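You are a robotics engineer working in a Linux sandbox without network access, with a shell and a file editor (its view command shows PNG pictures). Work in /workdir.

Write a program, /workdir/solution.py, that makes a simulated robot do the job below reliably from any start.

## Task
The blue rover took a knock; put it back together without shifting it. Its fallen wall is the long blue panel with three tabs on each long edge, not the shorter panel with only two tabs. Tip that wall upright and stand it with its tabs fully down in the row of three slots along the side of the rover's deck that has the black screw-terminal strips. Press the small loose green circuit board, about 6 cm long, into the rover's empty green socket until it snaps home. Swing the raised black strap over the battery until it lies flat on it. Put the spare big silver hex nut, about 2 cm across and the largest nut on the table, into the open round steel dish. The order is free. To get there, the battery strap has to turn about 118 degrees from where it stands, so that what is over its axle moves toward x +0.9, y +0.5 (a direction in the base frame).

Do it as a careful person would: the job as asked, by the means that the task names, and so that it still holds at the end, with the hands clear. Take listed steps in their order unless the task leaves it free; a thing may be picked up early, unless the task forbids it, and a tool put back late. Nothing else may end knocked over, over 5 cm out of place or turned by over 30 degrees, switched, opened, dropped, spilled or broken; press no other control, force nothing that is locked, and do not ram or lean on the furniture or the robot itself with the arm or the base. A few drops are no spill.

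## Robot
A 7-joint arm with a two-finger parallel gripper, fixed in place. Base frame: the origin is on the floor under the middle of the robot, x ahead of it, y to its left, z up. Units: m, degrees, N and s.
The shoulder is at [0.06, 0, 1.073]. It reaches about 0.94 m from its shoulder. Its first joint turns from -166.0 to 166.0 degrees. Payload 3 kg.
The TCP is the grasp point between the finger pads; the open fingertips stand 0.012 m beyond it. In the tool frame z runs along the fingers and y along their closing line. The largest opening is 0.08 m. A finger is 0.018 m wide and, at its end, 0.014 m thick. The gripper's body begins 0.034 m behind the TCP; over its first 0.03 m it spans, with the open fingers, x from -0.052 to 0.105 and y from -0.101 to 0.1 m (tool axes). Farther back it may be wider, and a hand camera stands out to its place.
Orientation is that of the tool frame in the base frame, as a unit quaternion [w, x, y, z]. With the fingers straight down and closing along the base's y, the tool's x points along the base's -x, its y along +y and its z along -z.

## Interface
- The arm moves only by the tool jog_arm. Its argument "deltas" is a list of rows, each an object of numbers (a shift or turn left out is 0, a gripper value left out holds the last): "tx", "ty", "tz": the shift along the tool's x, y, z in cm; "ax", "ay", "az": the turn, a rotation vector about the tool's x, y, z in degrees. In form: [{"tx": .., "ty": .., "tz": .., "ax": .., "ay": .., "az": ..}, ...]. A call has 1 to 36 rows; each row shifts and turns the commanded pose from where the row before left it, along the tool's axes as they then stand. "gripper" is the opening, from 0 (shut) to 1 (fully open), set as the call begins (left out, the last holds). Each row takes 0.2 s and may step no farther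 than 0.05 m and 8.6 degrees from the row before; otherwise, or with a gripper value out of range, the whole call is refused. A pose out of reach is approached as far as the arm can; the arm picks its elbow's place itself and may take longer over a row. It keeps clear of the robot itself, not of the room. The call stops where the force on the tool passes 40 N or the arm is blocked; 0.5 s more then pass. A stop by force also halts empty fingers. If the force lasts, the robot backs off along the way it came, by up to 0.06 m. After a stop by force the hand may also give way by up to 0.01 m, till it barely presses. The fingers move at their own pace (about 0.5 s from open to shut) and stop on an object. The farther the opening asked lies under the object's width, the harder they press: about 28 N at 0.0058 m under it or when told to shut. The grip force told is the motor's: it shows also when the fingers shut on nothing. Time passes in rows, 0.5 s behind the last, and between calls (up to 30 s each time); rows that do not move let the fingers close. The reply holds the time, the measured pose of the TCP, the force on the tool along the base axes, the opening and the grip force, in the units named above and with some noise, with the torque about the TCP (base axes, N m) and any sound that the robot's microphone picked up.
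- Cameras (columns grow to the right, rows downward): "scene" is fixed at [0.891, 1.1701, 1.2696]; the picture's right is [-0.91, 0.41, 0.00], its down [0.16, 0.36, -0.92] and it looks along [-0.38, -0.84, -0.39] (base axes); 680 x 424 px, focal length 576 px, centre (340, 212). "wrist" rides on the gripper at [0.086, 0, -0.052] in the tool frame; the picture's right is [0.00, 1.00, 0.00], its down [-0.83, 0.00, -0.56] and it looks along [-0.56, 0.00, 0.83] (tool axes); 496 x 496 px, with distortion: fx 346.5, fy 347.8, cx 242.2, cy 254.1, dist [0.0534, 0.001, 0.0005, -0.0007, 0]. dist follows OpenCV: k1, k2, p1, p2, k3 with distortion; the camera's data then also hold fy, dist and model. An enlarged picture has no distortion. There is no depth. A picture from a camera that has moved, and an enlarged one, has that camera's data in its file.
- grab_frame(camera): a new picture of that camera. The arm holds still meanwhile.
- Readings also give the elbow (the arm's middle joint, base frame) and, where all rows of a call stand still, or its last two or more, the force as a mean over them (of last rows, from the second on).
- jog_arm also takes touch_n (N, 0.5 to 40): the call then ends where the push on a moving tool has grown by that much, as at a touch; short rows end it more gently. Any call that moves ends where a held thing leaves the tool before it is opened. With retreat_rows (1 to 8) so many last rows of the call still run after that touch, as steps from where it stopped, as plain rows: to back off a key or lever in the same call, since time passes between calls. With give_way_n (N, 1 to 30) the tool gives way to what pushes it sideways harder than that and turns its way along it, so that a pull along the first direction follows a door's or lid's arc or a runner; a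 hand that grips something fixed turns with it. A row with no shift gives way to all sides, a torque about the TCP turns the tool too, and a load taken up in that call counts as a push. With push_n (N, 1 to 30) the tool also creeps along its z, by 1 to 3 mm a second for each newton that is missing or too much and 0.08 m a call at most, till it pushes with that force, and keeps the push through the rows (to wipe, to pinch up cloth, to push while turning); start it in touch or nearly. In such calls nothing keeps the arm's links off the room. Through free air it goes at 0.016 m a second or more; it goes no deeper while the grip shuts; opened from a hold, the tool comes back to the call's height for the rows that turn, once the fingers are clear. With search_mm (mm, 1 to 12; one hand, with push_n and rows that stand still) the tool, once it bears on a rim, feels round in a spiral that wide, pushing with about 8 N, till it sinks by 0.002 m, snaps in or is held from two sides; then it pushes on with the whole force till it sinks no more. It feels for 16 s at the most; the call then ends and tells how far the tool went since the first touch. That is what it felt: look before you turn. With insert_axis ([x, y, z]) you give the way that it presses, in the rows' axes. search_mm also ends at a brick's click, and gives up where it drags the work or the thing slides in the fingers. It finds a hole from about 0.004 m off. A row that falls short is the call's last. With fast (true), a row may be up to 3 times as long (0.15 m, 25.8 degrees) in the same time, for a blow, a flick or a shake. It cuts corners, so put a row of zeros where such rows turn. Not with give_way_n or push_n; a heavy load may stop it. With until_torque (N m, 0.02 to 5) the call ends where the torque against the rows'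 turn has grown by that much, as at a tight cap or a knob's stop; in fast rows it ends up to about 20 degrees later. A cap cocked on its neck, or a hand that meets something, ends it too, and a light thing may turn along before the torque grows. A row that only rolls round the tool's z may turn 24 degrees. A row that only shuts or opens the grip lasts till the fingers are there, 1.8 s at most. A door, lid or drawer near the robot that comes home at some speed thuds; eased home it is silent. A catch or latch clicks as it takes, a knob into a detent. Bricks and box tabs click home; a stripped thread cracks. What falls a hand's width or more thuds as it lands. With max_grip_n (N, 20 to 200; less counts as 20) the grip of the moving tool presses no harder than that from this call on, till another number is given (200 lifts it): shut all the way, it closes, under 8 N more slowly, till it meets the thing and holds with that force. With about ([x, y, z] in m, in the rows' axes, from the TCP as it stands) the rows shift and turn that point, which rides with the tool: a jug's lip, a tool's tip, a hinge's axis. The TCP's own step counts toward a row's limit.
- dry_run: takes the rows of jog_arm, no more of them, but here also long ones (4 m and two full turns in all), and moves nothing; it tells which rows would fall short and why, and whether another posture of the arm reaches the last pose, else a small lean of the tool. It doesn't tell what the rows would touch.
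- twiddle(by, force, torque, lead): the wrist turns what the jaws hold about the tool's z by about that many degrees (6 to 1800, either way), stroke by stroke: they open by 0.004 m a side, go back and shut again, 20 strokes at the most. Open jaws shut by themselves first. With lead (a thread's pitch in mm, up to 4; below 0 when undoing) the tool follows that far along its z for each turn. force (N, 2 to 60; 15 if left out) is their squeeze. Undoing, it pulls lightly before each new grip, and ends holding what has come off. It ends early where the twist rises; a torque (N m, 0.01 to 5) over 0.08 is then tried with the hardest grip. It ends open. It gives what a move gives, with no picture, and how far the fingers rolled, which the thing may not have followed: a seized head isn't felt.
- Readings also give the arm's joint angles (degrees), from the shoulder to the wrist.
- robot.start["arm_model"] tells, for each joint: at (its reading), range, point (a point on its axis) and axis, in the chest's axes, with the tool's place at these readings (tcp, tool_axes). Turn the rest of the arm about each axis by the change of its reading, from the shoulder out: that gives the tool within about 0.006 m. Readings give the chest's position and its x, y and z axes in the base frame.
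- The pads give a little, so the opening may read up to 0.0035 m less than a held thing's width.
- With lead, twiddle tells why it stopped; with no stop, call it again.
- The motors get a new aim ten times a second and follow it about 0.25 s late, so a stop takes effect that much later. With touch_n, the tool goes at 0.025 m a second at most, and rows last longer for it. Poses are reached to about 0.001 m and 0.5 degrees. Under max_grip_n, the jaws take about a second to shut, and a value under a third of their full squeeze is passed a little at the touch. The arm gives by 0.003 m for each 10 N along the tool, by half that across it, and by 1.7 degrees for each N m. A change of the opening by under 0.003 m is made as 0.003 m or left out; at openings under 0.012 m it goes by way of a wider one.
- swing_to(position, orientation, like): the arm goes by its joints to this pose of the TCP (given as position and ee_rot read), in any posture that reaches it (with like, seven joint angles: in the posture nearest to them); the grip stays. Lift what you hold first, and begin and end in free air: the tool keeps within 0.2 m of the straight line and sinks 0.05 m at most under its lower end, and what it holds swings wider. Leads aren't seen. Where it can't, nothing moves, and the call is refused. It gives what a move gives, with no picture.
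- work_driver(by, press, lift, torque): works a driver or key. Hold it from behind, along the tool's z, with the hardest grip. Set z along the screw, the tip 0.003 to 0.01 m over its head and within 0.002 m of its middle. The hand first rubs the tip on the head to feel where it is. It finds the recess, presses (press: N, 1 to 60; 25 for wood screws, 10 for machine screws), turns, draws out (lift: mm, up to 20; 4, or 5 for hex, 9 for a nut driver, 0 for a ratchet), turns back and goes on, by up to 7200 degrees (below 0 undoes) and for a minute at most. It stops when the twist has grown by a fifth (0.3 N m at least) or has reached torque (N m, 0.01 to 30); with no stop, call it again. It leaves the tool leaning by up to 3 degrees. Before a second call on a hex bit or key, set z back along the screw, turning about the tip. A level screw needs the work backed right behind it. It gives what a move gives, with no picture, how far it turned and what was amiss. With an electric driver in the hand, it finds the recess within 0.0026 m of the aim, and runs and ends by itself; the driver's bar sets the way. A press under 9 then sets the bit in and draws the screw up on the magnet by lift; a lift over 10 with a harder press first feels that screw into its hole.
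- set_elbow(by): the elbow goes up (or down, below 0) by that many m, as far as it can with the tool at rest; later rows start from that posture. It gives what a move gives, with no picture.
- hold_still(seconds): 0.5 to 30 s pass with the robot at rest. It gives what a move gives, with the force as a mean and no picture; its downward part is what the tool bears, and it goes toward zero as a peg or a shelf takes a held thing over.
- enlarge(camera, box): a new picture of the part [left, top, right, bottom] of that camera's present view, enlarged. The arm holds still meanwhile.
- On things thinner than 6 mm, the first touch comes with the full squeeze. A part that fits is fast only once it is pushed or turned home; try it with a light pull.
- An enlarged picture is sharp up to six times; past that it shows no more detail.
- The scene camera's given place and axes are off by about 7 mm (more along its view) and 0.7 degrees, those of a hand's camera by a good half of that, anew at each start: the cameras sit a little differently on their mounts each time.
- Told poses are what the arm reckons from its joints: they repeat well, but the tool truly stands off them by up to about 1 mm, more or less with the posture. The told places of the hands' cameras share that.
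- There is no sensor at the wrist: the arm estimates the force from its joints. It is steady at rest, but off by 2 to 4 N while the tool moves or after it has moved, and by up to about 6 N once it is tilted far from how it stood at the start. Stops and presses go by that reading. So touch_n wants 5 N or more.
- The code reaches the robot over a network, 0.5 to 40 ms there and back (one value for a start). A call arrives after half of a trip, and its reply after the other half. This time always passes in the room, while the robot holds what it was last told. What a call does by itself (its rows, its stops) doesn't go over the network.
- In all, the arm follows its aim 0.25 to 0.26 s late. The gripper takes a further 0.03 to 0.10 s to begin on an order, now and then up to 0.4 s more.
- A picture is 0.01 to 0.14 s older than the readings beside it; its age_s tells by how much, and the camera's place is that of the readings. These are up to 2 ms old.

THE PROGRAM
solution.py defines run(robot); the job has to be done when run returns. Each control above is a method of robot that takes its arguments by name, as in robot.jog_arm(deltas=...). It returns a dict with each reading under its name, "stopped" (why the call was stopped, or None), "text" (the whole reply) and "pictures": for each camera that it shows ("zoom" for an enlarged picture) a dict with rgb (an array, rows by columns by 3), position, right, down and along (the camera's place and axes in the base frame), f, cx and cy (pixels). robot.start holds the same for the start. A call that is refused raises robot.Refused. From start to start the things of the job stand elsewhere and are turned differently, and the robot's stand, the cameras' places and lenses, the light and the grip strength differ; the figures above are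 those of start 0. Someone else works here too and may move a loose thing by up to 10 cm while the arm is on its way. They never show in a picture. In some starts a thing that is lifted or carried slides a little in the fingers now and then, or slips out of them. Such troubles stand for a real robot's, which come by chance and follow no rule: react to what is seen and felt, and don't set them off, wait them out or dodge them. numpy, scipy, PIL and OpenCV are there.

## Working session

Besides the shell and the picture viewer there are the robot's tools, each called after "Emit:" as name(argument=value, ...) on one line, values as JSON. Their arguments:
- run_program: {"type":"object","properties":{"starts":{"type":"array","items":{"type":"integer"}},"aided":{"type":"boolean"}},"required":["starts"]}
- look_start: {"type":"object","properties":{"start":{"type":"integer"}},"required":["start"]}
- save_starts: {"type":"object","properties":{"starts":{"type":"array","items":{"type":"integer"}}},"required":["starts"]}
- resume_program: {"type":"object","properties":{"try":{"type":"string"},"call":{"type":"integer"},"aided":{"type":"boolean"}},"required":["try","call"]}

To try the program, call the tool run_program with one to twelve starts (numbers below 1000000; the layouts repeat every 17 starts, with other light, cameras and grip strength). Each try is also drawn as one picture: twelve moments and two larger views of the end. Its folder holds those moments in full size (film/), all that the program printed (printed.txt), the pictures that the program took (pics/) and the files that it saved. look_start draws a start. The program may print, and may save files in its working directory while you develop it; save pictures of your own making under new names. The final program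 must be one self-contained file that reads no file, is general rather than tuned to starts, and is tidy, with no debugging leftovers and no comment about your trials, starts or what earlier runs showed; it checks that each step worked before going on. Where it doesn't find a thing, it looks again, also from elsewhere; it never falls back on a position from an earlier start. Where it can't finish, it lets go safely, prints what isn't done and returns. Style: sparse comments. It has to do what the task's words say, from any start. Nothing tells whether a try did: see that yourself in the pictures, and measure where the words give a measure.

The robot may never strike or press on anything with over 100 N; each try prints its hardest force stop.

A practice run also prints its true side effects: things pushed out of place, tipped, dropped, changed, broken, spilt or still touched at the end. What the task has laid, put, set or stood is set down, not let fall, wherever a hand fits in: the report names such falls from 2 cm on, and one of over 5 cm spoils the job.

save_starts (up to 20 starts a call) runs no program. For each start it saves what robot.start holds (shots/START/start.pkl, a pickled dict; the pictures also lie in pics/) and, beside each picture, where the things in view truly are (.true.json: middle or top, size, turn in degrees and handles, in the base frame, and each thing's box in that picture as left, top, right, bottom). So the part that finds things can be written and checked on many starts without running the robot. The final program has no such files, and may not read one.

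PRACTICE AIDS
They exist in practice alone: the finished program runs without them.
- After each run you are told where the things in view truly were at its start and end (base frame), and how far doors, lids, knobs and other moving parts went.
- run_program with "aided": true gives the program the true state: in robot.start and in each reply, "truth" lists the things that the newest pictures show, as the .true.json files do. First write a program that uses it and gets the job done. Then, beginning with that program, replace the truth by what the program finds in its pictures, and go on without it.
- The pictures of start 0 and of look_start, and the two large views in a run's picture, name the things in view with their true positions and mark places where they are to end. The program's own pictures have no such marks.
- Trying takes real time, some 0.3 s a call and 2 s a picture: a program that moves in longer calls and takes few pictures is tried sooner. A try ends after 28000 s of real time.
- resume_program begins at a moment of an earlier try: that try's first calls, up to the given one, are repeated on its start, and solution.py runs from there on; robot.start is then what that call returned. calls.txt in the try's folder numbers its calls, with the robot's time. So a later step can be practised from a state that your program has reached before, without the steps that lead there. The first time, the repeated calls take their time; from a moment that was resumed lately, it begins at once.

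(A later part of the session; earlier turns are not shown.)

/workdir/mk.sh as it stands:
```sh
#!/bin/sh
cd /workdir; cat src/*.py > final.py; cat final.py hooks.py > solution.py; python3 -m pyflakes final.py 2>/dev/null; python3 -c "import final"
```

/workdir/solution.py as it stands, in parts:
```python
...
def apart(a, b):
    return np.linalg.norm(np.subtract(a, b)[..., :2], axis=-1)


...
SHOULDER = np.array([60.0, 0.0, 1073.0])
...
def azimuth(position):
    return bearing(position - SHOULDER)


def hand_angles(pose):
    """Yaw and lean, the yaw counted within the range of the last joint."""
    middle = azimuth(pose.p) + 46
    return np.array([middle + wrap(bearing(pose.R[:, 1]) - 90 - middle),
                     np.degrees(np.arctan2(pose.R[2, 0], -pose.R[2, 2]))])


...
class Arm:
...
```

Emit:
run_program(starts=[1,2,3,5,7,9], aided=true)

```text
start 1: the program ran to its end; ended at 695 s after 537 calls; force stops 0; side effects: none; picture: runs/029_start1/film.png
truly, at the start (base frame, m): slotted wall panel middle [0.269, 0.518, 0.746], turned -60.0 degrees; far deck slots top [0.508, 0.282, 0.812], turned 120.0 degrees; rover chassis middle [0.574, 0.429, 0.805], turned 120.0 degrees; battery strap middle [0.61, 0.269, 0.88], turned to 120.0 degrees (shut -3.0, open 170.0); nut middle [0.403, 0.615, 0.744], turned 135.0 degrees; steel parts dish middle [0.332, 0.709, 0.752], turned 137.0 degrees; motor nut middle [0.573, 0.241, 0.827], turned 120.0 degrees; motor nut middle [0.595, 0.254, 0.827], turned 120.0 degrees; motor nut middle [0.587, 0.214, 0.827], turned 120.0 degrees; rover battery middle [0.636, 0.307, 0.839], turned 120.0 degrees; motor nut middle [0.611, 0.226, 0.827], turned 120.0 degrees
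truly, at the end (base frame, m): slotted wall panel middle [0.494, 0.306, 0.862], turned 121.0 degrees; far deck slots top [0.508, 0.282, 0.812], turned 120.0 degrees; rover chassis middle [0.574, 0.429, 0.805], turned 120.0 degrees; battery strap middle [0.611, 0.269, 0.88], turned to 120.0 degrees (shut -3.0, open 170.0); nut middle [0.403, 0.615, 0.744], turned 135.0 degrees; steel parts dish middle [0.332, 0.709, 0.752], turned 137.0 degrees; motor nut middle [0.587, 0.214, 0.827], turned 120.0 degrees; motor nut middle [0.573, 0.24, 0.827], turned 120.0 degrees; motor nut middle [0.611, 0.226, 0.827], turned 120.0 degrees; motor nut middle [0.595, 0.254, 0.827], turned 120.0 degrees; drive wheel middle [0.555, 0.212, 0.778], turned to 0.0 degrees (shut 0.0, open 360.0); rover battery middle [0.636, 0.307, 0.839], turned 120.0 degrees; balance wire middle [0.693, 0.156, 0.798]; balance wire middle [0.696, 0.157, 0.799]; balance wire middle [0.698, 0.158, 0.798]; balance wire middle [0.701, 0.16, 0.798]
truly, parts that move: battery strap turns from -3 (shut) to 170 (open) degrees: 120 at the start, 120 to 120 on the way, 120 at the end; drive wheel turns from 0 (shut) to 360 (open) degrees: 0 at the start, 0 to 0 on the way, 0 at the end; test button slides from 0 (shut) to 1 (open) mm: -0 at the start, -0 to -0 on the way, -0 at the end; brass wool slides from 0 (shut) to 11 (open) mm: -0 at the start, -0 to -0 on the way, -0 at the end; work lamp switch slides from 0 (shut) to 8 (open) mm: 8 at the start, 8 to 8 on the way, 8 at the end; drive wheel turns from 0 (shut) to 360 (open) degrees: 0 at the start, 0 to 0 on the way, 0 at the end; drive wheel turns from 0 (shut) to 360 (open) degrees: 0 at the start, 0 to 0 on the way, 0 at the end; glue gun switch slides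 from 0 (shut) to 8 (open) mm: 0 at the start, 0 to 0 on the way, 0 at the end
 est [-89.  325.3 -78.6] x [0. 1. 0.] y [-1.  0.  0.] true (array([-89. , 323.6, -78.5]), -90, 90)
T: forced drop of wall at 203 [ -1. 194. 112.]
 est [ -0.  249.1 -16.1] x [-0.02 -0.93  0.38] y [0.01 0.38 0.93] true (array([ -0.5, 249.1, -15.5]), 89, 22)
 est [-46.8 325.9 -48.8] x [-0.01 -1.    0.  ] y [ 0. -0.  1.] true (array([-47.7, 325. , -47.5]), 90, 0)
T: a move ended early (stopped in row 1: the held thing left the tool; th [-45. 326.  14.]
 est [-46.  327.8 -48.8] x [ 0.01 -1.    0.  ] y [0. 0. 1.] true (array([-46.2, 327.6, -47.5]), 91, 0)
T: forced drop of wall at 22 [ -0.  14. 112.]
unwound [114.9, 44.9, -89.1] [19.5, -19.9, 0.0] None
 est [-0.6 13.  80.4] x [-0. -1.  0.] y [-0.  0.  1.] true (array([-0.8, 27.3, 37.5]), 91, 0)
T: the wall was not found [-203. -160.  221.]
 est [-0.6 13.  80.4] x [-0. -1.  0.] y [-0.  0.  1.] true (array([-0.8, 27.3, 37.5]), 91, 0)
T: the wall was not found [-204. -160.  222.]
 est [-0.6 13.  80.4] x [-0. -1.  0.] y [-0.  0.  1.] true (array([-0.8, 27.3, 37.5]), 91, 0)
T: the wall was not found [-203. -160.  222.]
 est [-0.6 13.  80.4] x [-0. -1.  0.] y [-0.  0.  1.] true (array([-0.8, 27.3, 37.5]), 91, 0)
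T: the wall was not found [-204. -160.  222.]
 est [ 0.5 27.6 36.7] x [ 0.01 -1.    0.  ] y [-0.  0.  1.] true (array([-0.8, 27.3, 37.5]), 91, 0)
T: there is no way to the wall [101. -14. 213.]
unwound [153.8, -30.5, -111.2] [19.6, -20.1, 0.0] None
there is no way to the wall

start 2: the program ran to its end; ended at 734 s after 570 calls; force stops 0; side effects: none; picture: runs/029_start2/film.png
truly, at the start (base frame, m): slotted wall panel middle [0.198, 0.518, 0.746], turned -60.0 degrees; rover chassis middle [0.504, 0.429, 0.805], turned 120.0 degrees; battery strap middle [0.54, 0.269, 0.88], turned to 120.0 degrees (shut -3.0, open 170.0); nut middle [0.332, 0.615, 0.744], turned 135.0 degrees; steel parts dish middle [0.283, 0.72, 0.752], turned -36.0 degrees; motor nut middle [0.517, 0.214, 0.827], turned 120.0 degrees; motor nut middle [0.503, 0.241, 0.827], turned 120.0 degrees; motor nut middle [0.54, 0.226, 0.827], turned 120.0 degrees; motor nut middle [0.524, 0.254, 0.827], turned 120.0 degrees; drive wheel middle [0.484, 0.212, 0.778], turned to 0.0 degrees (shut 0.0, open 360.0); balance board middle [0.59, 0.032, 0.744], turned 135.0 degrees; balance wire middle [0.622, 0.156, 0.798]; balance wire middle [0.625, 0.157, 0.799]; balance wire middle [0.627, 0.158, 0.798]; balance wire middle [0.63, 0.16, 0.798]; balance board lead middle [0.624, 0.003, 0.746]
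truly, at the end (base frame, m): slotted wall panel middle [0.41, 0.33, 0.862], turned 120.0 degrees; far deck slots top [0.438, 0.282, 0.812], turned 120.0 degrees; rover chassis middle [0.504, 0.429, 0.805], turned 120.0 degrees; battery strap middle [0.54, 0.269, 0.88], turned to 120.0 degrees (shut -3.0, open 170.0); nut middle [0.332, 0.615, 0.744], turned 135.0 degrees; steel parts dish middle [0.283, 0.72, 0.752], turned -36.0 degrees; motor nut middle [0.517, 0.214, 0.827], turned 120.0 degrees; motor nut middle [0.503, 0.241, 0.827], turned 120.0 degrees; motor nut middle [0.54, 0.226, 0.827], turned 120.0 degrees; motor nut middle [0.524, 0.254, 0.827], turned 120.0 degrees; drive wheel middle [0.484, 0.212, 0.778], turned to 0.0 degrees (shut 0.0, open 360.0); balance wire middle [0.622, 0.156, 0.798]; balance wire middle [0.625, 0.157, 0.799]; balance wire middle [0.627, 0.158, 0.798]; balance wire middle [0.63, 0.16, 0.798]; rover battery middle [0.565, 0.307, 0.839], turned 120.0 degrees
truly, parts that move: battery strap turns from -3 (shut) to 170 (open) degrees: 120 at the start, 120 to 120 on the way, 120 at the end; drive wheel turns from 0 (shut) to 360 (open) degrees: 0 at the start, 0 to 0 on the way, 0 at the end; test button slides from 0 (shut) to 1 (open) mm: -0 at the start, -0 to -0 on the way, -0 at the end; brass wool slides from 0 (shut) to 11 (open) mm: -0 at the start, -0 to -0 on the way, -0 at the end; work lamp switch slides from 0 (shut) to 8 (open) mm: 8 at the start, 8 to 8 on the way, 8 at the end; start button slides from 0 (shut) to 2 (open) mm: -0 at the start, -0 to -0 on the way, -0 at the end; drive wheel turns from 0 (shut) to 360 (open) degrees: 0 at the start, 0 to 0 on the way, 0 at the end; drive wheel turns from 0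 (shut) to 360 (open) degrees: 0 at the start, 0 to 0 on the way, 0 at the end
unwound [0.0, -21.2, 74.9] [19.1, -20.0, 0.4] None
 est [-88.6 323.7 -78.6] x [0.01 1.   0.  ] y [-1.    0.01  0.  ] true (array([-88.5, 323.9, -79.1]), -90, 90)
T: forced drop of wall at 158 [  1. 149. 110.]
 est [  0.8 182.5   4. ] x [ 0.01 -0.83  0.56] y [-0.    0.56  0.83] true (array([  1. , 183.1,   4.9]), 91, 34)
T: there is no way to the wall [103. 133. 208.]
unwound [162.1, -29.4, -102.7] [19.4, -19.9, 0.3] None
 est [  0.5 182.4   4.4] x [ 0.01 -0.83  0.56] y [0.01 0.56 0.83] true (array([  1. , 183.1,   4.9]), 91, 34)
 est [-41.2 323.4 -48.8] x [-0.01 -1.    0.  ] y [ 0. -0.  1.] true (array([-41. , 324.2, -48.1]), 90, 0)
T: forced drop of wall at 47 [  0.  39. 112.]
unwound [134.0, 44.4, -97.4] [19.7, -19.9, -0.1] None
 est [ 0.1 39.4 80.6] x [-0. -1.  0.] y [0. 0. 1.] true (array([ 0.8, 55. , 36.9]), 90, 0)
T: the wall was not found [-176. -165.  216.]
 est [ 0.1 39.4 80.6] x [-0. -1.  0.] y [0. 0. 1.] true (array([ 0.8, 55. , 36.9]), 90, 0)
T: the wall was not found [-176. -164.  215.]
 est [ 0.1 39.4 80.6] x [-0. -1.  0.] y [0. 0. 1.] true (array([ 0.8, 55. , 36.9]), 90, 0)
T: the wall was not found [-177. -165.  215.]
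 est [ 0.1 39.4 80.6] x [-0. -1.  0.] y [0. 0. 1.] true (array([ 0.8, 55. , 36.9]), 90, 0)
T: the wall was not found [-176. -163.  217.]
 est [ 0.1 39.4 80.6] x [-0. -1.  0.] y [0. 0. 1.] true (array([ 0.8, 55. , 36.9]), 90, 0)
T: the wall was not found [-177. -164.  217.]
the wall was not found

start 3: the program ran to its end; ended at 741 s after 553 calls; force stops 1, the hardest at 40 N; side effects: none; picture: runs/029_start3/film.png
truly, at the start (base frame, m): slotted wall panel middle [0.269, 0.447, 0.746], turned -60.0 degrees; far deck slots top [0.508, 0.211, 0.812], turned 120.0 degrees; rover chassis middle [0.574, 0.358, 0.805], turned 120.0 degrees; battery strap middle [0.61, 0.198, 0.88], turned to 120.0 degrees (shut -3.0, open 170.0); nut middle [0.403, 0.544, 0.744], turned 135.0 degrees; steel parts dish middle [0.359, 0.651, 0.752], turned -41.0 degrees; work lamp switch middle [0.113, 0.515, 0.774], slid to 0.008 (shut 0.0, open 0.008); alcohol pad tin middle [0.184, 0.651, 0.749], turned 135.0 degrees; work lamp cord middle [0.077, 0.63, 0.754]; work lamp plug middle [-0.002, 0.641, 0.782], turned 135.0 degrees; brass wool middle [0.17, 0.735, 0.76], slid to -0.0 (shut 0.0, open 0.011); brass wool pot middle [0.17, 0.735, 0.752], turned 135.0 degrees; nail brush middle [0.297, 0.735, 0.757], turned -155.0 degrees; soldering station plug middle [-0.076, 0.716, 0.782], turned 135.0 degrees; controller module middle [0.446, 0.474, 0.742], turned 135.0 degrees; wire offcut middle [0.379, 0.716, 0.741], turned -116.0 degrees
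truly, at the end (base frame, m): slotted wall panel middle [0.488, 0.243, 0.862], turned 120.0 degrees; far deck slots top [0.508, 0.211, 0.812], turned 120.0 degrees; rover chassis middle [0.574, 0.358, 0.805], turned 120.0 degrees; battery strap middle [0.611, 0.198, 0.88], turned to 120.1 degrees (shut -3.0, open 170.0); nut middle [0.403, 0.544, 0.744], turned 135.0 degrees; steel parts dish middle [0.359, 0.651, 0.752], turned -41.0 degrees; motor nut middle [0.574, 0.17, 0.827], turned 120.0 degrees; motor nut middle [0.587, 0.143, 0.827], turned 120.0 degrees; motor nut middle [0.595, 0.183, 0.827], turned 120.0 degrees; motor nut middle [0.611, 0.155, 0.827], turned 120.0 degrees; rover battery middle [0.636, 0.236, 0.839], turned 120.0 degrees; drive wheel middle [0.555, 0.142, 0.778], turned to 0.0 degrees (shut 0.0, open 360.0); motor nut middle [0.708, 0.245, 0.827], turned 120.0 degrees; motor nut middle [0.724, 0.218, 0.827], turned 120.0 degrees; timber stand middle [0.63, 0.251, 0.776], turned 120.0 degrees; balance wire middle [0.693, 0.085, 0.798]
truly, parts that move: battery strap turns from -3 (shut) to 170 (open) degrees: 120 at the start, 120 to 120.1 on the way, 120.1 at the end; work lamp switch slides from 0 (shut) to 8 (open) mm: 8 at the start, 8 to 8 on the way, 8 at the end; brass wool slides from 0 (shut) to 11 (open) mm: -0 at the start, -0 to -0 on the way, -0 at the end; drive wheel turns from 0 (shut) to 360 (open) degrees: 0 at the start, 0 to 0 on the way, 0 at the end; drive wheel turns from 0 (shut) to 360 (open) degrees: 0 at the start, 0 to 0 on the way, 0 at the end; drive wheel turns from 0 (shut) to 360 (open) degrees: 0 at the start, 0 to 0 on the way, 0 at the end; test button slides from 0 (shut) to 1 (open) mm: -0 at the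 start, -0 to -0 on the way, -0 at the end; glue gun switch slides from 0 (shut) to 8 (open) mm: 0 at the start, 0 to 0 on the way, 0 at the end
 est [-83.7 325.  -78.6] x [0.01 1.   0.  ] y [-1.    0.01  0.  ] true (array([-83.9, 326. , -78.4]), -91, 90)
T: forced drop of wall at 136 [ -1. 129. 114.]
 est [-12.5 138.    6.7] x [ 0.04 -1.    0.02] y [-1.   -0.04  0.  ] true (array([-12.1, 138.4,   7.6]), 91, 90)
 est [-82.2 325.4 -78.6] x [ 0. -1. -0.] y [-1. -0.  0.] true (array([-82.5, 326.3, -78.4]), 89, 90)
T: forced drop of wall at 79 [ -0.  70. 112.]
 est [-0.1 84.4 36.7] x [ 0. -1.  0.] y [0. 0. 1.] true (array([ 0.8, 84. , 37.6]), 89, 0)
T: a move ended early (stopped in row 21: the held thing left the tool; t [-40. 302. 130.]
unwound [154.5, -37.2, -88.1] [19.7, -19.8, -0.1] None
 est [-42.2 284.1 -48.8] x [ 0.25 -0.97  0.  ] y [0. 0. 1.] true (array([-41.3, 284.1, -47.4]), 104, 0)
 est [-39.9 323.1 -48.8] x [ 0. -1.  0.] y [0. 0. 1.] true (array([-40.2, 323.1, -47.4]), 90, 0)
T: forced drop of wall at 30 [ -1.  22. 112.]
 est [-2.  23.1 80.7] x [ 0. -1.  0.] y [-0.  0.  1.] true (array([-0.9, 38.4, 37.6]), 89, 0)
T: the wall was not found [-195. -113.  208.]
 est [-2.  23.1 80.7] x [ 0. -1.  0.] y [-0.  0.  1.] true (array([-0.9, 38.4, 37.6]), 89, 0)
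T: the wall was not found [-195. -114.  210.]
 est [-2.  23.1 80.7] x [ 0. -1.  0.] y [-0.  0.  1.] true (array([-0.9, 38.4, 37.6]), 89, 0)
T: the wall was not found [-194. -113.  208.]
 est [-2.  23.1 80.7] x [ 0. -1.  0.] y [-0.  0.  1.] true (array([-0.9, 38.4, 37.6]), 89, 0)
T: a move ended early (stopped in row 12: the force on the tool passed it [ 51. 394. 208.]
unwound [132.4, 50.9, -80.7] [20.5, -19.9, -0.7] None
a move ended early (stopped in row 12: the force on the tool passed its limit at 40 N (the readings are from after the stop); the commanded pose is now the measured one)

start 5: the program ran to its end; ended at 720 s after 566 calls; force stops 0; side effects: none; picture: runs/029_start5/film.png
truly, at the start (base frame, m): slotted wall panel middle [0.234, 0.482, 0.746], turned -60.0 degrees; rover chassis middle [0.539, 0.393, 0.805], turned 120.0 degrees; battery strap middle [0.575, 0.234, 0.88], turned to 120.0 degrees (shut -3.0, open 170.0); nut middle [0.368, 0.58, 0.744], turned 135.0 degrees; steel parts dish middle [0.32, 0.685, 0.752], turned 142.0 degrees; motor nut middle [0.552, 0.179, 0.827], turned 120.0 degrees; motor nut middle [0.538, 0.205, 0.827], turned 120.0 degrees; motor nut middle [0.575, 0.19, 0.827], turned 120.0 degrees; motor nut middle [0.559, 0.219, 0.827], turned 120.0 degrees; drive wheel middle [0.52, 0.177, 0.778], turned to 0.0 degrees (shut 0.0, open 360.0); balance wire middle [0.657, 0.121, 0.798]; balance wire middle [0.66, 0.121, 0.799]; balance board middle [0.626, -0.004, 0.744], turned 135.0 degrees; balance wire middle [0.663, 0.123, 0.798]; balance wire middle [0.665, 0.124, 0.798]; balance board lead middle [0.66, -0.032, 0.746]
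truly, at the end (base frame, m): slotted wall panel middle [0.459, 0.268, 0.862], turned 121.0 degrees; far deck slots top [0.473, 0.246, 0.812], turned 120.0 degrees; rover chassis middle [0.539, 0.393, 0.805], turned 120.0 degrees; battery strap middle [0.575, 0.234, 0.88], turned to 120.1 degrees (shut -3.0, open 170.0); nut middle [0.368, 0.58, 0.744], turned 135.0 degrees; steel parts dish middle [0.32, 0.685, 0.752], turned 142.0 degrees; motor nut middle [0.552, 0.179, 0.827], turned 120.0 degrees; motor nut middle [0.538, 0.205, 0.827], turned 120.0 degrees; motor nut middle [0.575, 0.19, 0.827], turned 120.0 degrees; drive wheel middle [0.52, 0.177, 0.778], turned to 0.0 degrees (shut 0.0, open 360.0); balance wire middle [0.657, 0.121, 0.798]; rover battery middle [0.6, 0.271, 0.839], turned 120.0 degrees; balance wire middle [0.66, 0.121, 0.799]; balance wire middle [0.663, 0.123, 0.798]; balance wire middle [0.665, 0.124, 0.798]; balance board middle [0.626, -0.004, 0.744], turned 135.0 degrees
truly, parts that move: battery strap turns from -3 (shut) to 170 (open) degrees: 120 at the start, 120 to 120.1 on the way, 120.1 at the end; drive wheel turns from 0 (shut) to 360 (open) degrees: 0 at the start, 0 to 0 on the way, 0 at the end; test button slides from 0 (shut) to 1 (open) mm: -0 at the start, -0 to -0 on the way, -0 at the end; work lamp switch slides from 0 (shut) to 8 (open) mm: 8 at the start, 8 to 8 on the way, 8 at the end; brass wool slides from 0 (shut) to 11 (open) mm: -0 at the start, -0 to -0 on the way, -0 at the end; drive wheel turns from 0 (shut) to 360 (open) degrees: 0 at the start, 0 to 0 on the way, 0 at the end; drive wheel turns from 0 (shut) to 360 (open) degrees: 0 at the start, 0 to 0 on the way, 0 at the end; glue gun trigger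 slides from 0 (shut) to 8 (open) mm: -0 at the start, -0 to -0 on the way, -0 at the end
unwound [-12.9, -17.5, 82.3] [19.8, -20.0, -0.1] None
 est [-88.8 324.6 -78.6] x [0.01 1.   0.  ] y [-1.    0.01  0.  ] true (array([-88.7, 322.2, -78.4]), -90, 90)
T: forced drop of wall at 216 [  0. 207. 111.]
 est [ -0.3 248.2 -15.5] x [ 0.01 -0.93  0.38] y [0.   0.38 0.93] true (array([ -0.2, 247.7, -15.4]), 91, 22)
T: a move ended early (stopped in row 5: the held thing left the tool; th [  0. 260.  68.]
 est [ -1.6 250.3 -16.1] x [ 0.01 -0.93  0.37] y [-0.01  0.37  0.93] true (array([ -2.3, 250. , -15.4]), 91, 22)
 est [-46.  325.7 -48.8] x [-0.01 -1.    0.  ] y [ 0. -0.  1.] true (array([-46.4, 325.4, -47.4]), 90, 0)
T: forced drop of wall at 16 [ -1.   8. 111.]
unwound [124.0, 43.3, -96.7] [19.6, -19.8, 0.0] None
 est [-1.2  8.2 81. ] x [ 0.   -1.   -0.01] y [-0.   -0.01  1.  ] true (array([-1.7, 24.2, 37.6]), 91, 0)
T: the wall was not found [-185. -141.  209.]
 est [-1.2  8.2 81. ] x [ 0.   -1.   -0.01] y [-0.   -0.01  1.  ] true (array([-1.7, 24.2, 37.6]), 91, 0)
T: the wall was not found [-185. -141.  209.]
 est [-1.2  8.2 81. ] x [ 0.   -1.   -0.01] y [-0.   -0.01  1.  ] true (array([-1.7, 24.2, 37.6]), 91, 0)
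T: the wall was not found [-184. -141.  208.]
 est [-1.2  8.2 81. ] x [ 0.   -1.   -0.01] y [-0.   -0.01  1.  ] true (array([-1.7, 24.2, 37.6]), 91, 0)
T: the wall was not found [-184. -141.  209.]
 est [-1.2  8.2 81. ] x [ 0.   -1.   -0.01] y [-0.   -0.01  1.  ] true (array([-1.7, 24.2, 37.6]), 91, 0)
T: the wall was not found [-184. -141.  210.]
the wall was not found

start 7: the program ran to its end; ended at 816 s after 618 calls; force stops 0; side effects: none; picture: runs/029_start7/film.png
truly, at the start (base frame, m): slotted wall panel middle [0.198, 0.447, 0.746], turned -60.0 degrees; far deck slots top [0.438, 0.211, 0.812], turned 120.0 degrees; rover chassis middle [0.504, 0.358, 0.805], turned 120.0 degrees; battery strap middle [0.54, 0.198, 0.88], turned to 120.0 degrees (shut -3.0, open 170.0); nut middle [0.332, 0.544, 0.744], turned 135.0 degrees; steel parts dish middle [0.238, 0.606, 0.752], turned -43.0 degrees; motor nut middle [0.503, 0.17, 0.827], turned 120.0 degrees; motor nut middle [0.517, 0.143, 0.827], turned 120.0 degrees; motor nut middle [0.524, 0.183, 0.827], turned 120.0 degrees; motor nut middle [0.54, 0.155, 0.827], turned 120.0 degrees; rover battery middle [0.565, 0.236, 0.839], turned 120.0 degrees; drive wheel middle [0.484, 0.142, 0.778], turned to 0.0 degrees (shut 0.0, open 360.0); caster nut middle [0.482, 0.326, 0.827], turned 120.0 degrees; balance wire middle [0.622, 0.085, 0.798]; motor nut middle [0.637, 0.245, 0.827], turned 120.0 degrees; balance wire middle [0.625, 0.086, 0.799]
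truly, at the end (base frame, m): slotted wall panel middle [0.425, 0.231, 0.862], turned 120.0 degrees; rover chassis middle [0.504, 0.358, 0.805], turned 120.0 degrees; battery strap middle [0.54, 0.198, 0.88], turned to 120.1 degrees (shut -3.0, open 170.0); nut middle [0.332, 0.544, 0.744], turned 135.0 degrees; steel parts dish middle [0.238, 0.606, 0.752], turned -43.0 degrees; motor nut middle [0.517, 0.143, 0.827], turned 120.0 degrees; motor nut middle [0.503, 0.17, 0.827], turned 120.0 degrees; motor nut middle [0.54, 0.155, 0.827], turned 120.0 degrees; motor nut middle [0.524, 0.183, 0.827], turned 120.0 degrees; drive wheel middle [0.484, 0.142, 0.778], turned to 0.0 degrees (shut 0.0, open 360.0); rover battery middle [0.565, 0.236, 0.839], turned 120.0 degrees; balance wire middle [0.622, 0.085, 0.798]; balance wire middle [0.625, 0.086, 0.799]; balance wire middle [0.627, 0.088, 0.798]; balance wire middle [0.63, 0.089, 0.798]; balance board middle [0.59, -0.039, 0.744], turned 135.0 degrees
truly, parts that move: battery strap turns from -3 (shut) to 170 (open) degrees: 120 at the start, 120 to 120.1 on the way, 120.1 at the end; drive wheel turns from 0 (shut) to 360 (open) degrees: 0 at the start, 0 to 0 on the way, 0 at the end; test button slides from 0 (shut) to 1 (open) mm: -0 at the start, -0 to -0 on the way, -0 at the end; work lamp switch slides from 0 (shut) to 8 (open) mm: 8 at the start, 8 to 8 on the way, 8 at the end; brass wool slides from 0 (shut) to 11 (open) mm: -0 at the start, -0 to -0 on the way, -0 at the end; drive wheel turns from 0 (shut) to 360 (open) degrees: 0 at the start, 0 to 0 on the way, 0 at the end; drive wheel turns from 0 (shut) to 360 (open) degrees: 0 at the start, 0 to 0 on the way, 0 at the end; glue gun switch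 slides from 0 (shut) to 8 (open) mm: 0 at the start, 0 to 0 on the way, 0 at the end
unwound [16.9, -14.4, 55.7] [19.2, -19.8, 0.5] None
 est [-88.7 324.4 -78.6] x [0.01 1.   0.  ] y [-1.    0.01  0.  ] true (array([-88.9, 323.8, -78.8]), -90, 90)
T: forced drop of wall at 180 [ -1. 172. 112.]
unwound [-32.8, -45.1, 79.9] [19.4, -19.8, 0.2] None
 est [ -1.  198.8   3.3] x [-0.   -0.83  0.55] y [-0.    0.55  0.83] true (array([ -1.7, 199.2,   4.2]), 90, 33)
 est [-46.9 324.  -48.8] x [-0. -1.  0.] y [ 0. -0.  1.] true (array([-47.2, 323.9, -47.8]), 90, 0)
T: forced drop of wall at 72 [  0.  64. 112.]
unwound [-27.7, -25.8, 65.4] [19.5, -20.0, 0.1] None
 est [ 0.4 80.3 36.4] x [-0. -1. -0.] y [-0. -0.  1.] true (array([ 0.4, 81.3, 37.2]), 90, 0)
 est [-46.  323.8 -48.8] x [-0.01 -1.    0.  ] y [ 0. -0.  1.] true (array([-45.9, 324.3, -47.8]), 90, 0)
T: forced drop of wall at 16 [ -0.   8. 112.]
unwound [-33.0, -25.8, 63.6] [19.0, -19.9, 0.5] None
 est [-0.5  6.7 80.7] x [-0.   -1.    0.01] y [0.   0.01 1.  ] true (array([-1. , 23.1, 37.2]), 90, 0)
T: the wall was not found [-180. -131.  210.]
 est [-0.5  6.7 80.7] x [-0.   -1.    0.01] y [0.   0.01 1.  ] true (array([-1. , 23.1, 37.2]), 90, 0)
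T: the wall was not found [-181. -131.  210.]
 est [-0.5  6.7 80.7] x [-0.   -1.    0.01] y [0.   0.01 1.  ] true (array([-1. , 23.1, 37.2]), 90, 0)
T: the wall was not found [-180. -130.  211.]
 est [-0.5  6.7 80.7] x [-0.   -1.    0.01] y [0.   0.01 1.  ] true (array([-1. , 23.1, 37.2]), 90, 0)
T: the wall was not found [-179. -131.  212.]
 est [-0.5  6.7 80.7] x [-0.   -1.    0.01] y [0.   0.01 1.  ] true (array([-1. , 23.1, 37.2]), 90, 0)
T: the wall was not found [-181. -131.  209.]
the wall was not found

start 9: the program ran to its end; ended at 684 s after 527 calls; force stops 0; side effects: none; picture: runs/029_start9/film.png
truly, at the start (base frame, m): slotted wall panel middle [0.234, 0.482, 0.746], turned -60.0 degrees; far deck slots top [0.473, 0.246, 0.812], turned 120.0 degrees; rover chassis middle [0.539, 0.393, 0.805], turned 120.0 degrees; battery strap middle [0.575, 0.234, 0.88], turned to 120.0 degrees (shut -3.0, open 170.0); nut middle [0.368, 0.58, 0.744], turned 135.0 degrees; steel parts dish middle [0.317, 0.68, 0.752], turned -137.0 degrees; work lamp switch middle [0.078, 0.55, 0.774], slid to 0.008 (shut 0.0, open 0.008); alcohol pad tin middle [0.148, 0.686, 0.749], turned 135.0 degrees; work lamp cord middle [0.041, 0.665, 0.754]; work lamp plug middle [-0.037, 0.677, 0.782], turned 135.0 degrees; controller module middle [0.41, 0.509, 0.742], turned 135.0 degrees
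truly, at the end (base frame, m): slotted wall panel middle [0.442, 0.298, 0.862], turned 120.0 degrees; far deck slots top [0.473, 0.246, 0.812], turned 120.0 degrees; rover chassis middle [0.539, 0.393, 0.805], turned 120.0 degrees; battery strap middle [0.575, 0.234, 0.88], turned to 120.0 degrees (shut -3.0, open 170.0); nut middle [0.368, 0.58, 0.744], turned 135.0 degrees; steel parts dish middle [0.317, 0.68, 0.752], turned -137.0 degrees; motor nut middle [0.552, 0.179, 0.827], turned 120.0 degrees; motor nut middle [0.538, 0.205, 0.827], turned 120.0 degrees; motor nut middle [0.575, 0.19, 0.827], turned 120.0 degrees; drive wheel middle [0.52, 0.177, 0.778], turned to 0.0 degrees (shut 0.0, open 360.0); balance wire middle [0.657, 0.121, 0.798]; rover battery middle [0.6, 0.271, 0.839], turned 120.0 degrees; balance wire middle [0.66, 0.121, 0.799]; balance wire middle [0.663, 0.123, 0.798]; balance wire middle [0.665, 0.124, 0.798]; balance board middle [0.626, -0.004, 0.744], turned 135.0 degrees
truly, parts that move: battery strap turns from -3 (shut) to 170 (open) degrees: 120 at the start, 120 to 120 on the way, 120 at the end; work lamp switch slides from 0 (shut) to 8 (open) mm: 8 at the start, 8 to 8 on the way, 8 at the end; drive wheel turns from 0 (shut) to 360 (open) degrees: 0 at the start, 0 to 0 on the way, 0 at the end; drive wheel turns from 0 (shut) to 360 (open) degrees: 0 at the start, 0 to 0 on the way, 0 at the end; drive wheel turns from 0 (shut) to 360 (open) degrees: 0 at the start, 0 to 0 on the way, 0 at the end; test button slides from 0 (shut) to 1 (open) mm: -0 at the start, -0 to -0 on the way, -0 at the end; brass wool slides from 0 (shut) to 11 (open) mm: -0 at the start, -0 to -0 on the way, -0 at the end; glue gun trigger slides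 from 0 (shut) to 8 (open) mm: -0 at the start, -0 to -0 on the way, -0 at the end
 est [-87.1 324.7 -78.6] x [0. 1. 0.] y [-1.  0.  0.] true (array([-87.1, 324. , -78.7]), -90, 90)
T: a move ended early (stopped in row 13: the held thing left the tool; t [-61. 332.  -4.]
unwound [16.9, 47.2, 52.6] [19.0, -19.8, 0.6] None
 est [-69.7 324.3 -78.6] x [0.02 1.   0.  ] y [-1.    0.02  0.  ] true (array([-69.6, 324.2, -78.7]), -91, 90)
T: forced drop of wall at 260 [  0. 251. 111.]
 est [ -2.7 261.2 -17.7] x [ 0.02 -0.94  0.35] y [-0.    0.35  0.94] true (array([ -2.9, 262. , -17.7]), 92, 21)
 est [-49.7 324.6 -48.8] x [-0. -1.  0.] y [ 0. -0.  1.] true (array([-49.4, 325.1, -47.7]), 90, 0)
T: forced drop of wall at 53 [ -1.  46. 112.]
unwound [105.3, -10.0, -68.7] [19.8, -19.8, 0.0] None
 est [-0.6 45.3 81.3] x [ 0.   -1.    0.01] y [-0.01  0.01  1.  ] true (array([-0.5, 60.1, 37.3]), 90, 0)
T: the wall was not found [-186. -138.  214.]
 est [-0.6 45.3 81.3] x [ 0.   -1.    0.01] y [-0.01  0.01  1.  ] true (array([-0.5, 60.1, 37.3]), 90, 0)
T: a move ended early (stopped in row 4: the arm was blocked; the command [ 49. 462. 212.]
unwound [122.9, 57.1, -69.6] [19.9, -19.9, -0.4] None
 est [-0.6 45.3 81.3] x [ 0.   -1.    0.01] y [-0.01  0.01  1.  ] true (array([-0.5, 60.1, 37.3]), 90, 0)
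T: the wall was not found [-185. -139.  214.]
 est [-0.6 45.3 81.3] x [ 0.   -1.    0.01] y [-0.01  0.01  1.  ] true (array([-0.5, 60.1, 37.3]), 90, 0)
T: the wall was not found [-186. -140.  215.]
 est [-0.6 45.3 81.3] x [ 0.   -1.    0.01] y [-0.01  0.01  1.  ] true (array([-0.5, 60.1, 37.3]), 90, 0)
T: the wall was not found [-185. -139.  213.]
the wall was not found
```

```bash
cd /workdir; grep -n -B3 -A1 '!!.*\(limit\|blocked\)' runs/029_start3/trace.txt runs/029_start9/trace.txt | cut -c1-260; for s in 1 2 3 5 7 9; do echo == $s; grep -B2 'trace_wall False' runs/029_start$s/trace.txt | grep 'fit wall' | head -4 | cut -c1-110; done
```

```text
runs/029_start3/trace.txt-130-   fit wall v119 0.48 <[487.85 242.77 860.88] z[-0.86 -0.52  0.01] yaw-58.99>
runs/029_start3/trace.txt-131-   fit wall v123 0.49 <[487.82 242.52 861.29] z[-0.86 -0.51  0.  ] yaw-59.01>
runs/029_start3/trace.txt-132-v126 trace_wall False <[-1.97 23.13 80.7 ] z[-1. -0. -0.] yaw-89.97> x[ 0. -1.  0.]
runs/029_start3/trace.txt:133:  !! None stopped in row 12: the force on the tool passed its limit at 40 N (the readings are from after the stop); the commanded pose is now the measured one at [ 350.1  574.8 1032.4] j132,-78 F[ 0.7 -1.9 -1.6] gap 80.0 row 12: t
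runs/029_start3/trace.txt-134-locate(wall) RAISED Trouble('a move ended early (stopped in row 12: the force on the tool passed its limit at 40 N (the readings are from after the stop); the commanded pose is now the measured one)')
--
runs/029_start9/trace.txt-75-   fit wall v60 0.35 <[439.8  296.64 861.16] z[-0.86 -0.5   0.1 ] yaw-60.10>
runs/029_start9/trace.txt-76-   fit wall v64 0.36 <[439.79 296.56 861.18] z[-0.86 -0.5   0.11] yaw-60.00>
runs/029_start9/trace.txt-77-v67 trace_wall False <[-0.64 45.31 81.31] z[-1.   -0.   -0.01] yaw-89.94> x[ 0.   -1.    0.01]
runs/029_start9/trace.txt:78:  !! None stopped in row 4: the arm was blocked; the commanded pose is now the measured one at [ 281.8  669.5 1036.6] j123,-70 F[-0.5  1.4  0.2] gap 79.5 row 4: the arm was blocked; the co
runs/029_start9/trace.txt-79-locate(wall) RAISED Trouble('a move ended early (stopped in row 4: the arm was blocked; the commanded pose is now the measured one)')
runs/029_start9/trace.txt-80-find_wall() RAISED Trouble('a move ended early (stopped in row 4: the arm was blocked; the commanded pose is now the measured one)')
runs/029_start9/trace.txt-81-stand_wall() RAISED Trouble('a move ended early (stopped in row 4: the arm was blocked; the commanded pose is now the measured one)')
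runs/029_start9/trace.txt-82-v69 grip (80.00) at [ 281.9  669.6 1036.9] j123,-70 F[-0.2  1.3  0.1] gap 79.5 
runs/029_start9/trace.txt:83:  !! None stopped in row 3: the arm was blocked (forearm on something outside); the commanded pose is now the measured one at [ 283.9  668.6 1042.4] j123,-70 F[-1.7  0.4 -0.6] gap 79.5 row 3: the arm was blocked (forear
runs/029_start9/trace.txt:84:  !! None stopped in row 2: the arm was blocked (forearm on something outside); the commanded pose is now the measured one at [ 284.6  667.7 1044.3] j123,-70 F[-1.3  0.9  0.1] gap 79.5 row 2: the arm was blocked (forear
runs/029_start9/trace.txt-85-v69 wall_is_home () -> False
== 1
   fit wall v51 0.50 <[495.32 307.19 860.94] z[-0.86 -0.51 -0.  ] yaw-59.43>
   fit wall v55 0.51 <[495.12 306.92 860.81] z[-0.86 -0.51 -0.  ] yaw-59.47>
   fit wall v68 0.51 <[495.07 307.19 861.35] z[-0.86 -0.51 -0.  ] yaw-59.45>
   fit wall v72 0.59 <[494.95 306.98 861.31] z[-0.86 -0.51 -0.  ] yaw-59.39>
== 2
   fit wall v46 0.57 <[409.72 329.55 861.25] z[-0.86 -0.5   0.  ] yaw-59.86>
   fit wall v50 0.58 <[409.51 329.83 861.65] z[-0.86 -0.5   0.  ] yaw-59.81>
   fit wall v63 0.56 <[409.65 329.74 861.6 ] z[-0.87 -0.5   0.  ] yaw-59.89>
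   fit wall v67 0.59 <[409.59 329.76 861.43] z[-0.86 -0.5   0.01] yaw-59.88>
== 3
   fit wall v65 0.48 <[487.91 242.97 861.08] z[-0.86 -0.52  0.  ] yaw-58.97>
   fit wall v69 0.44 <[486.18 241.8  860.92] z[-0.85 -0.51  0.11] yaw-59.20>
   fit wall v83 0.43 <[487.88 242.98 860.95] z[-0.86 -0.51  0.01] yaw-59.04>
   fit wall v87 0.51 <[488.31 243.53 861.04] z[-0.86 -0.52 -0.  ] yaw-58.85>
== 5
   fit wall v46 0.47 <[460.07 269.44 860.87] z[-0.86 -0.51 -0.01] yaw-59.38>
   fit wall v50 0.48 <[459.82 269.1  861.12] z[-0.86 -0.51 -0.  ] yaw-59.44>
   fit wall v63 0.48 <[459.89 269.27 861.53] z[-0.86 -0.51 -0.  ] yaw-59.43>
   fit wall v67 0.39 <[457.09 267.62 861.2 ] z[-0.86 -0.49  0.12] yaw-60.19>
== 7
   fit wall v59 0.49 <[425.39 230.98 861.29] z[-0.87 -0.5   0.  ] yaw-59.91>
   fit wall v63 0.52 <[425.39 230.89 861.32] z[-0.86 -0.5   0.  ] yaw-59.87>
   fit wall v77 0.49 <[425.6  230.49 861.59] z[-0.87 -0.5   0.  ] yaw-60.00>
   fit wall v81 0.52 <[425.67 230.6  861.83] z[-0.87 -0.5  -0.  ] yaw-59.91>
== 9
   fit wall v43 0.53 <[442.54 298.06 861.55] z[-0.86 -0.51 -0.  ] yaw-59.52>
   fit wall v47 0.34 <[439.58 296.67 861.11] z[-0.86 -0.5   0.11] yaw-60.03>
   fit wall v60 0.35 <[439.8  296.64 861.16] z[-0.86 -0.5   0.1 ] yaw-60.10>
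   fit wall v64 0.36 <[439.79 296.56 861.18] z[-0.86 -0.5   0.11] yaw-60.00>
```

```bash
cd /workdir; cat >> hooks.py <<'EOF'
_jog = Arm.jog
_jl = open('joints.txt', 'w')
def _jog2(self, way, *a, **k):
    j = np.array(self.joints); _jog(self, way, *a, **k)
    if abs(j - self.joints).max() > 8: print(f'v{len(_views)} r{apart(self.pose.p, SHOULDER):.0f} az{azimuth(self.pose.p):.0f} z{self.pose.p[2]:.0f} rel{(hand_angles(self.pose) - (azimuth(self.pose.p), 0)).round()} j{np.round(self.joints).astype(int)} elbow{self.elbow}', file=_jl, flush=True)
Arm.jog = _jog2
_read3 = Arm.read
def _read4(self, reply):
    _read3(self, reply); self.elbow = (1000 * np.array(reply['elbow'])).astype(int)
Arm.read = _read4
EOF
./mk.sh; echo "Arm.unwind = lambda s: None" >> solution.py
```

```text
(no output)
```

Emit:
run_program(starts=[3], aided=true)

```text
start 3: the program ran to its end; ended at 304 s after 222 calls; force stops 0; side effects: none; picture: runs/030_start3/film.png
truly, at the start (base frame, m): slotted wall panel middle [0.269, 0.447, 0.746], turned -60.0 degrees; far deck slots top [0.508, 0.211, 0.812], turned 120.0 degrees; rover chassis middle [0.574, 0.358, 0.805], turned 120.0 degrees; battery strap middle [0.61, 0.198, 0.88], turned to 120.0 degrees (shut -3.0, open 170.0); nut middle [0.403, 0.544, 0.744], turned 135.0 degrees; steel parts dish middle [0.359, 0.651, 0.752], turned -41.0 degrees; work lamp switch middle [0.113, 0.515, 0.774], slid to 0.008 (shut 0.0, open 0.008); alcohol pad tin middle [0.184, 0.651, 0.749], turned 135.0 degrees; work lamp cord middle [0.077, 0.63, 0.754]; work lamp plug middle [-0.002, 0.641, 0.782], turned 135.0 degrees; brass wool middle [0.17, 0.735, 0.76], slid to -0.0 (shut 0.0, open 0.011); brass wool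 pot middle [0.17, 0.735, 0.752], turned 135.0 degrees; nail brush middle [0.297, 0.735, 0.757], turned -155.0 degrees; soldering station plug middle [-0.076, 0.716, 0.782], turned 135.0 degrees; controller module middle [0.446, 0.474, 0.742], turned 135.0 degrees; wire offcut middle [0.379, 0.716, 0.741], turned -116.0 degrees
truly, at the end (base frame, m): slotted wall panel middle [0.511, 0.207, 0.849], turned 120.0 degrees; far deck slots top [0.508, 0.212, 0.812], turned 120.0 degrees; rover chassis middle [0.575, 0.359, 0.805], turned 120.0 degrees; battery strap middle [0.651, 0.222, 0.852], turned to -0.4 degrees (shut -3.0, open 170.0); nut middle [0.36, 0.65, 0.751], turned 135.0 degrees; steel parts dish middle [0.36, 0.651, 0.752], turned -41.0 degrees; rover battery middle [0.635, 0.236, 0.839], turned 120.0 degrees; reverse switch middle [0.588, 0.319, 0.837], slid to 0.0 (shut 0.0, open 0.003); controller module middle [0.641, 0.341, 0.849], turned 120.0 degrees; test button middle [0.577, 0.334, 0.835], slid to -0.0 (shut 0.0, open 0.001); motor nut middle [0.594, 0.184, 0.827], turned 120.0 degrees; caster nut middle [0.553, 0.327, 0.827], turned 120.0 degrees; motor nut middle [0.573, 0.17, 0.827], turned 120.0 degrees; caster nut middle [0.602, 0.354, 0.827], turned 120.0 degrees; motor nut middle [0.61, 0.155, 0.827], turned 120.0 degrees; motor nut middle [0.587, 0.144, 0.827], turned 120.0 degrees
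truly, parts that move: battery strap turns from -3 (shut) to 170 (open) degrees: 120 at the start, -0.4 to 120 on the way, -0.4 at the end; work lamp switch slides from 0 (shut) to 8 (open) mm: 8 at the start, 8 to 8 on the way, 8 at the end; brass wool slides from 0 (shut) to 11 (open) mm: -0 at the start, -0 to -0 on the way, -0 at the end; drive wheel turns from 0 (shut) to 360 (open) degrees: 0 at the start, 0 to 0 on the way, 0 at the end; drive wheel turns from 0 (shut) to 360 (open) degrees: 0 at the start, 0 to 0 on the way, 0 at the end; drive wheel turns from 0 (shut) to 360 (open) degrees: 0 at the start, 0 to 0 on the way, 0 at the end; test button slides from 0 (shut) to 1 (open) mm: -0 at the start, -0 to -0 on the way, -0 at the end; reverse switch slides from 0 (shut) to 3 (open) mm: 0 at the start, 0 to 0 on the way, 0 at the end
```

```bash
cd /workdir; cat runs/030_start3/joints.txt
```

```text
v0 r517 az55 z1045 rel[-55.   0.] j[ 64  -4  -9 127  -1  57  56] elbow[  98   49 1394]
v0 r643 az23 z1113 rel[-86.  34.] j[ 35  22 -26  87  42  87  65] elbow[ 234   76 1339]
v1 r613 az32 z992 rel[-86.   0.] j[ 56  17 -26 110  10  55  80] elbow[ 183  116 1352]
v2 r559 az25 z992 rel[ 0. -0.] j[ 44   7 -20 122   3  51  -3] elbow[ 163   63 1376]
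v3 r627 az30 z989 rel[86. 34.] j[ 52  23 -16 102 -30  66 -64] elbow[ 199  143 1330]
v4 r660 az21 z992 rel[125.  -0.] j[  28   24   -9   98    4   59 -128] elbow[ 243   84 1329]
v5 r583 az27 z1069 rel[169.  34.] j[  33   -4   -7  136  -23   15 -150] elbow[ 114   22 1394]
v6 r551 az19 z953 rel[12. -0.] j[ 37  10 -18 126   4  45 -15] elbow[ 179   58 1371]
v6 r629 az21 z876 rel[10. -0.] j[ 34  29 -14 110  10  43 -16] elbow[ 257  108 1310]
v6 r628 az24 z986 rel[86. 34.] j[ 43  24 -11 102 -32  67 -62] elbow[ 218  124 1330]
v7 r607 az62 z1034 rel[86. 34.] j[ 64  17   9 104 -37  73 -60] elbow[ 124  158 1352]
v10 r718 az69 z1033 rel[87. 34.] j[ 72  38   8  71 -39  82 -68] elbow[ 131  249 1270]
v13 r644 az58 z797 rel[16. -0.] j[ 54  39   4 105  -4  36 -14] elbow[ 210  217 1266]
v14 r715 az65 z789 rel[10.  0.] j[61 51  5 84 -6 45 -7] elbow[ 197  264 1207]
v15 r719 az69 z1034 rel[87. 34.] j[ 70  39  11  71 -40  83 -67] elbow[ 134  249 1269]
v18 r673 az30 z916 rel[-90.  -0.] j[ 46  33 -18  98  12  52  82] elbow[ 242  153 1297]
v20 r715 az62 z1034 rel[-87.  35.] j[52 37  3 73 33 80 70] elbow[ 216  203 1276]
v22 r612 az51 z797 rel[-96.   0.] j[ 60  36  -9 112  10  33  89] elbow[ 196  210 1283]
v23 r671 az31 z867 rel[-90.  -0.] j[ 44  37 -15  99  12  46  83] elbow[ 256  160 1278]
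v23 r672 az27 z982 rel[-86.  34.] j[24 32 -8 89 39 73 61] elbow[ 277   87 1299]
v25 r671 az32 z988 rel[-91.  10.] j[ 40  26 -12  95  18  60  79] elbow[ 234  123 1320]
v26 r671 az30 z882 rel[-90.   0.] j[ 42  35 -14  98  11  48  83] elbow[ 254  152 1286]
v26 r716 az62 z1032 rel[-87.  34.] j[48 37  8 73 29 78 72] elbow[ 222  198 1274]
v30 r443 az71 z796 rel[140.  35.] j[  31   22   38  146 -114   35  -37] elbow[ 186  136 1340]
v31 r466 az69 z755 rel[141.  35.] j[  33   32   35  140 -120   39  -36] elbow[ 224  162 1304]
v31 r541 az63 z818 rel[148. -55.] j[  18   66   51   82  -16   98 -138] elbow[ 334  157 1152]
v31 r555 az62 z908 rel[149. -55.] j[  18   61   54   78  -12  106 -136] elbow[ 325  154 1185]
v31 r495 az27 z900 rel[-86.  -0.] j[-21  10  47 138 -14  36  96] elbow[ 187   15 1373]
v34 r529 az62 z846 rel[58.  0.] j[ 15  27  45 130 -35  35 -33] elbow[ 233  108 1326]
v37 r529 az62 z836 rel[-121.   -0.] j[ 68  20  -5 131   4  29 119] elbow[ 136  169 1341]
v38 r567 az60 z906 rel[-119.   -0.] j[ 70  17 -10 123   4  40 116] elbow[ 131  153 1352]
v39 r507 az44 z905 rel[-103.    0.] j[ 59   8 -16 136   4  36 100] elbow[ 143   96 1373]
v40 r497 az25 z905 rel[-84.   0.] j[ 47   7 -22 138   5  36  81] elbow[ 162   64 1377]
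v41 r529 az25 z1023 rel[186.  10.] j[  42   -4  -18  134    0   40 -185] elbow[ 116   18 1394]
v42 r587 az26 z1000 rel[185. -10.] j[  41   17  -17  106    4   68 -188] elbow[ 200   92 1353]
v43 r585 az21 z987 rel[169.  34.] j[  48    6  -30  138  -33    4 -140] elbow[ 161   49 1380]
v44 r689 az68 z1032 rel[132.  34.] j[  81   18  -11  107  -38   39 -102] elbow[ 102  173 1347]
v47 r530 az25 z1023 rel[186.  10.] j[  59   -5  -34  134   -3   40 -184] elbow[ 119   10 1394]
v48 r587 az26 z1001 rel[185. -10.] j[  56   19  -33  106   10   69 -192] elbow[ 191  112 1349]
```

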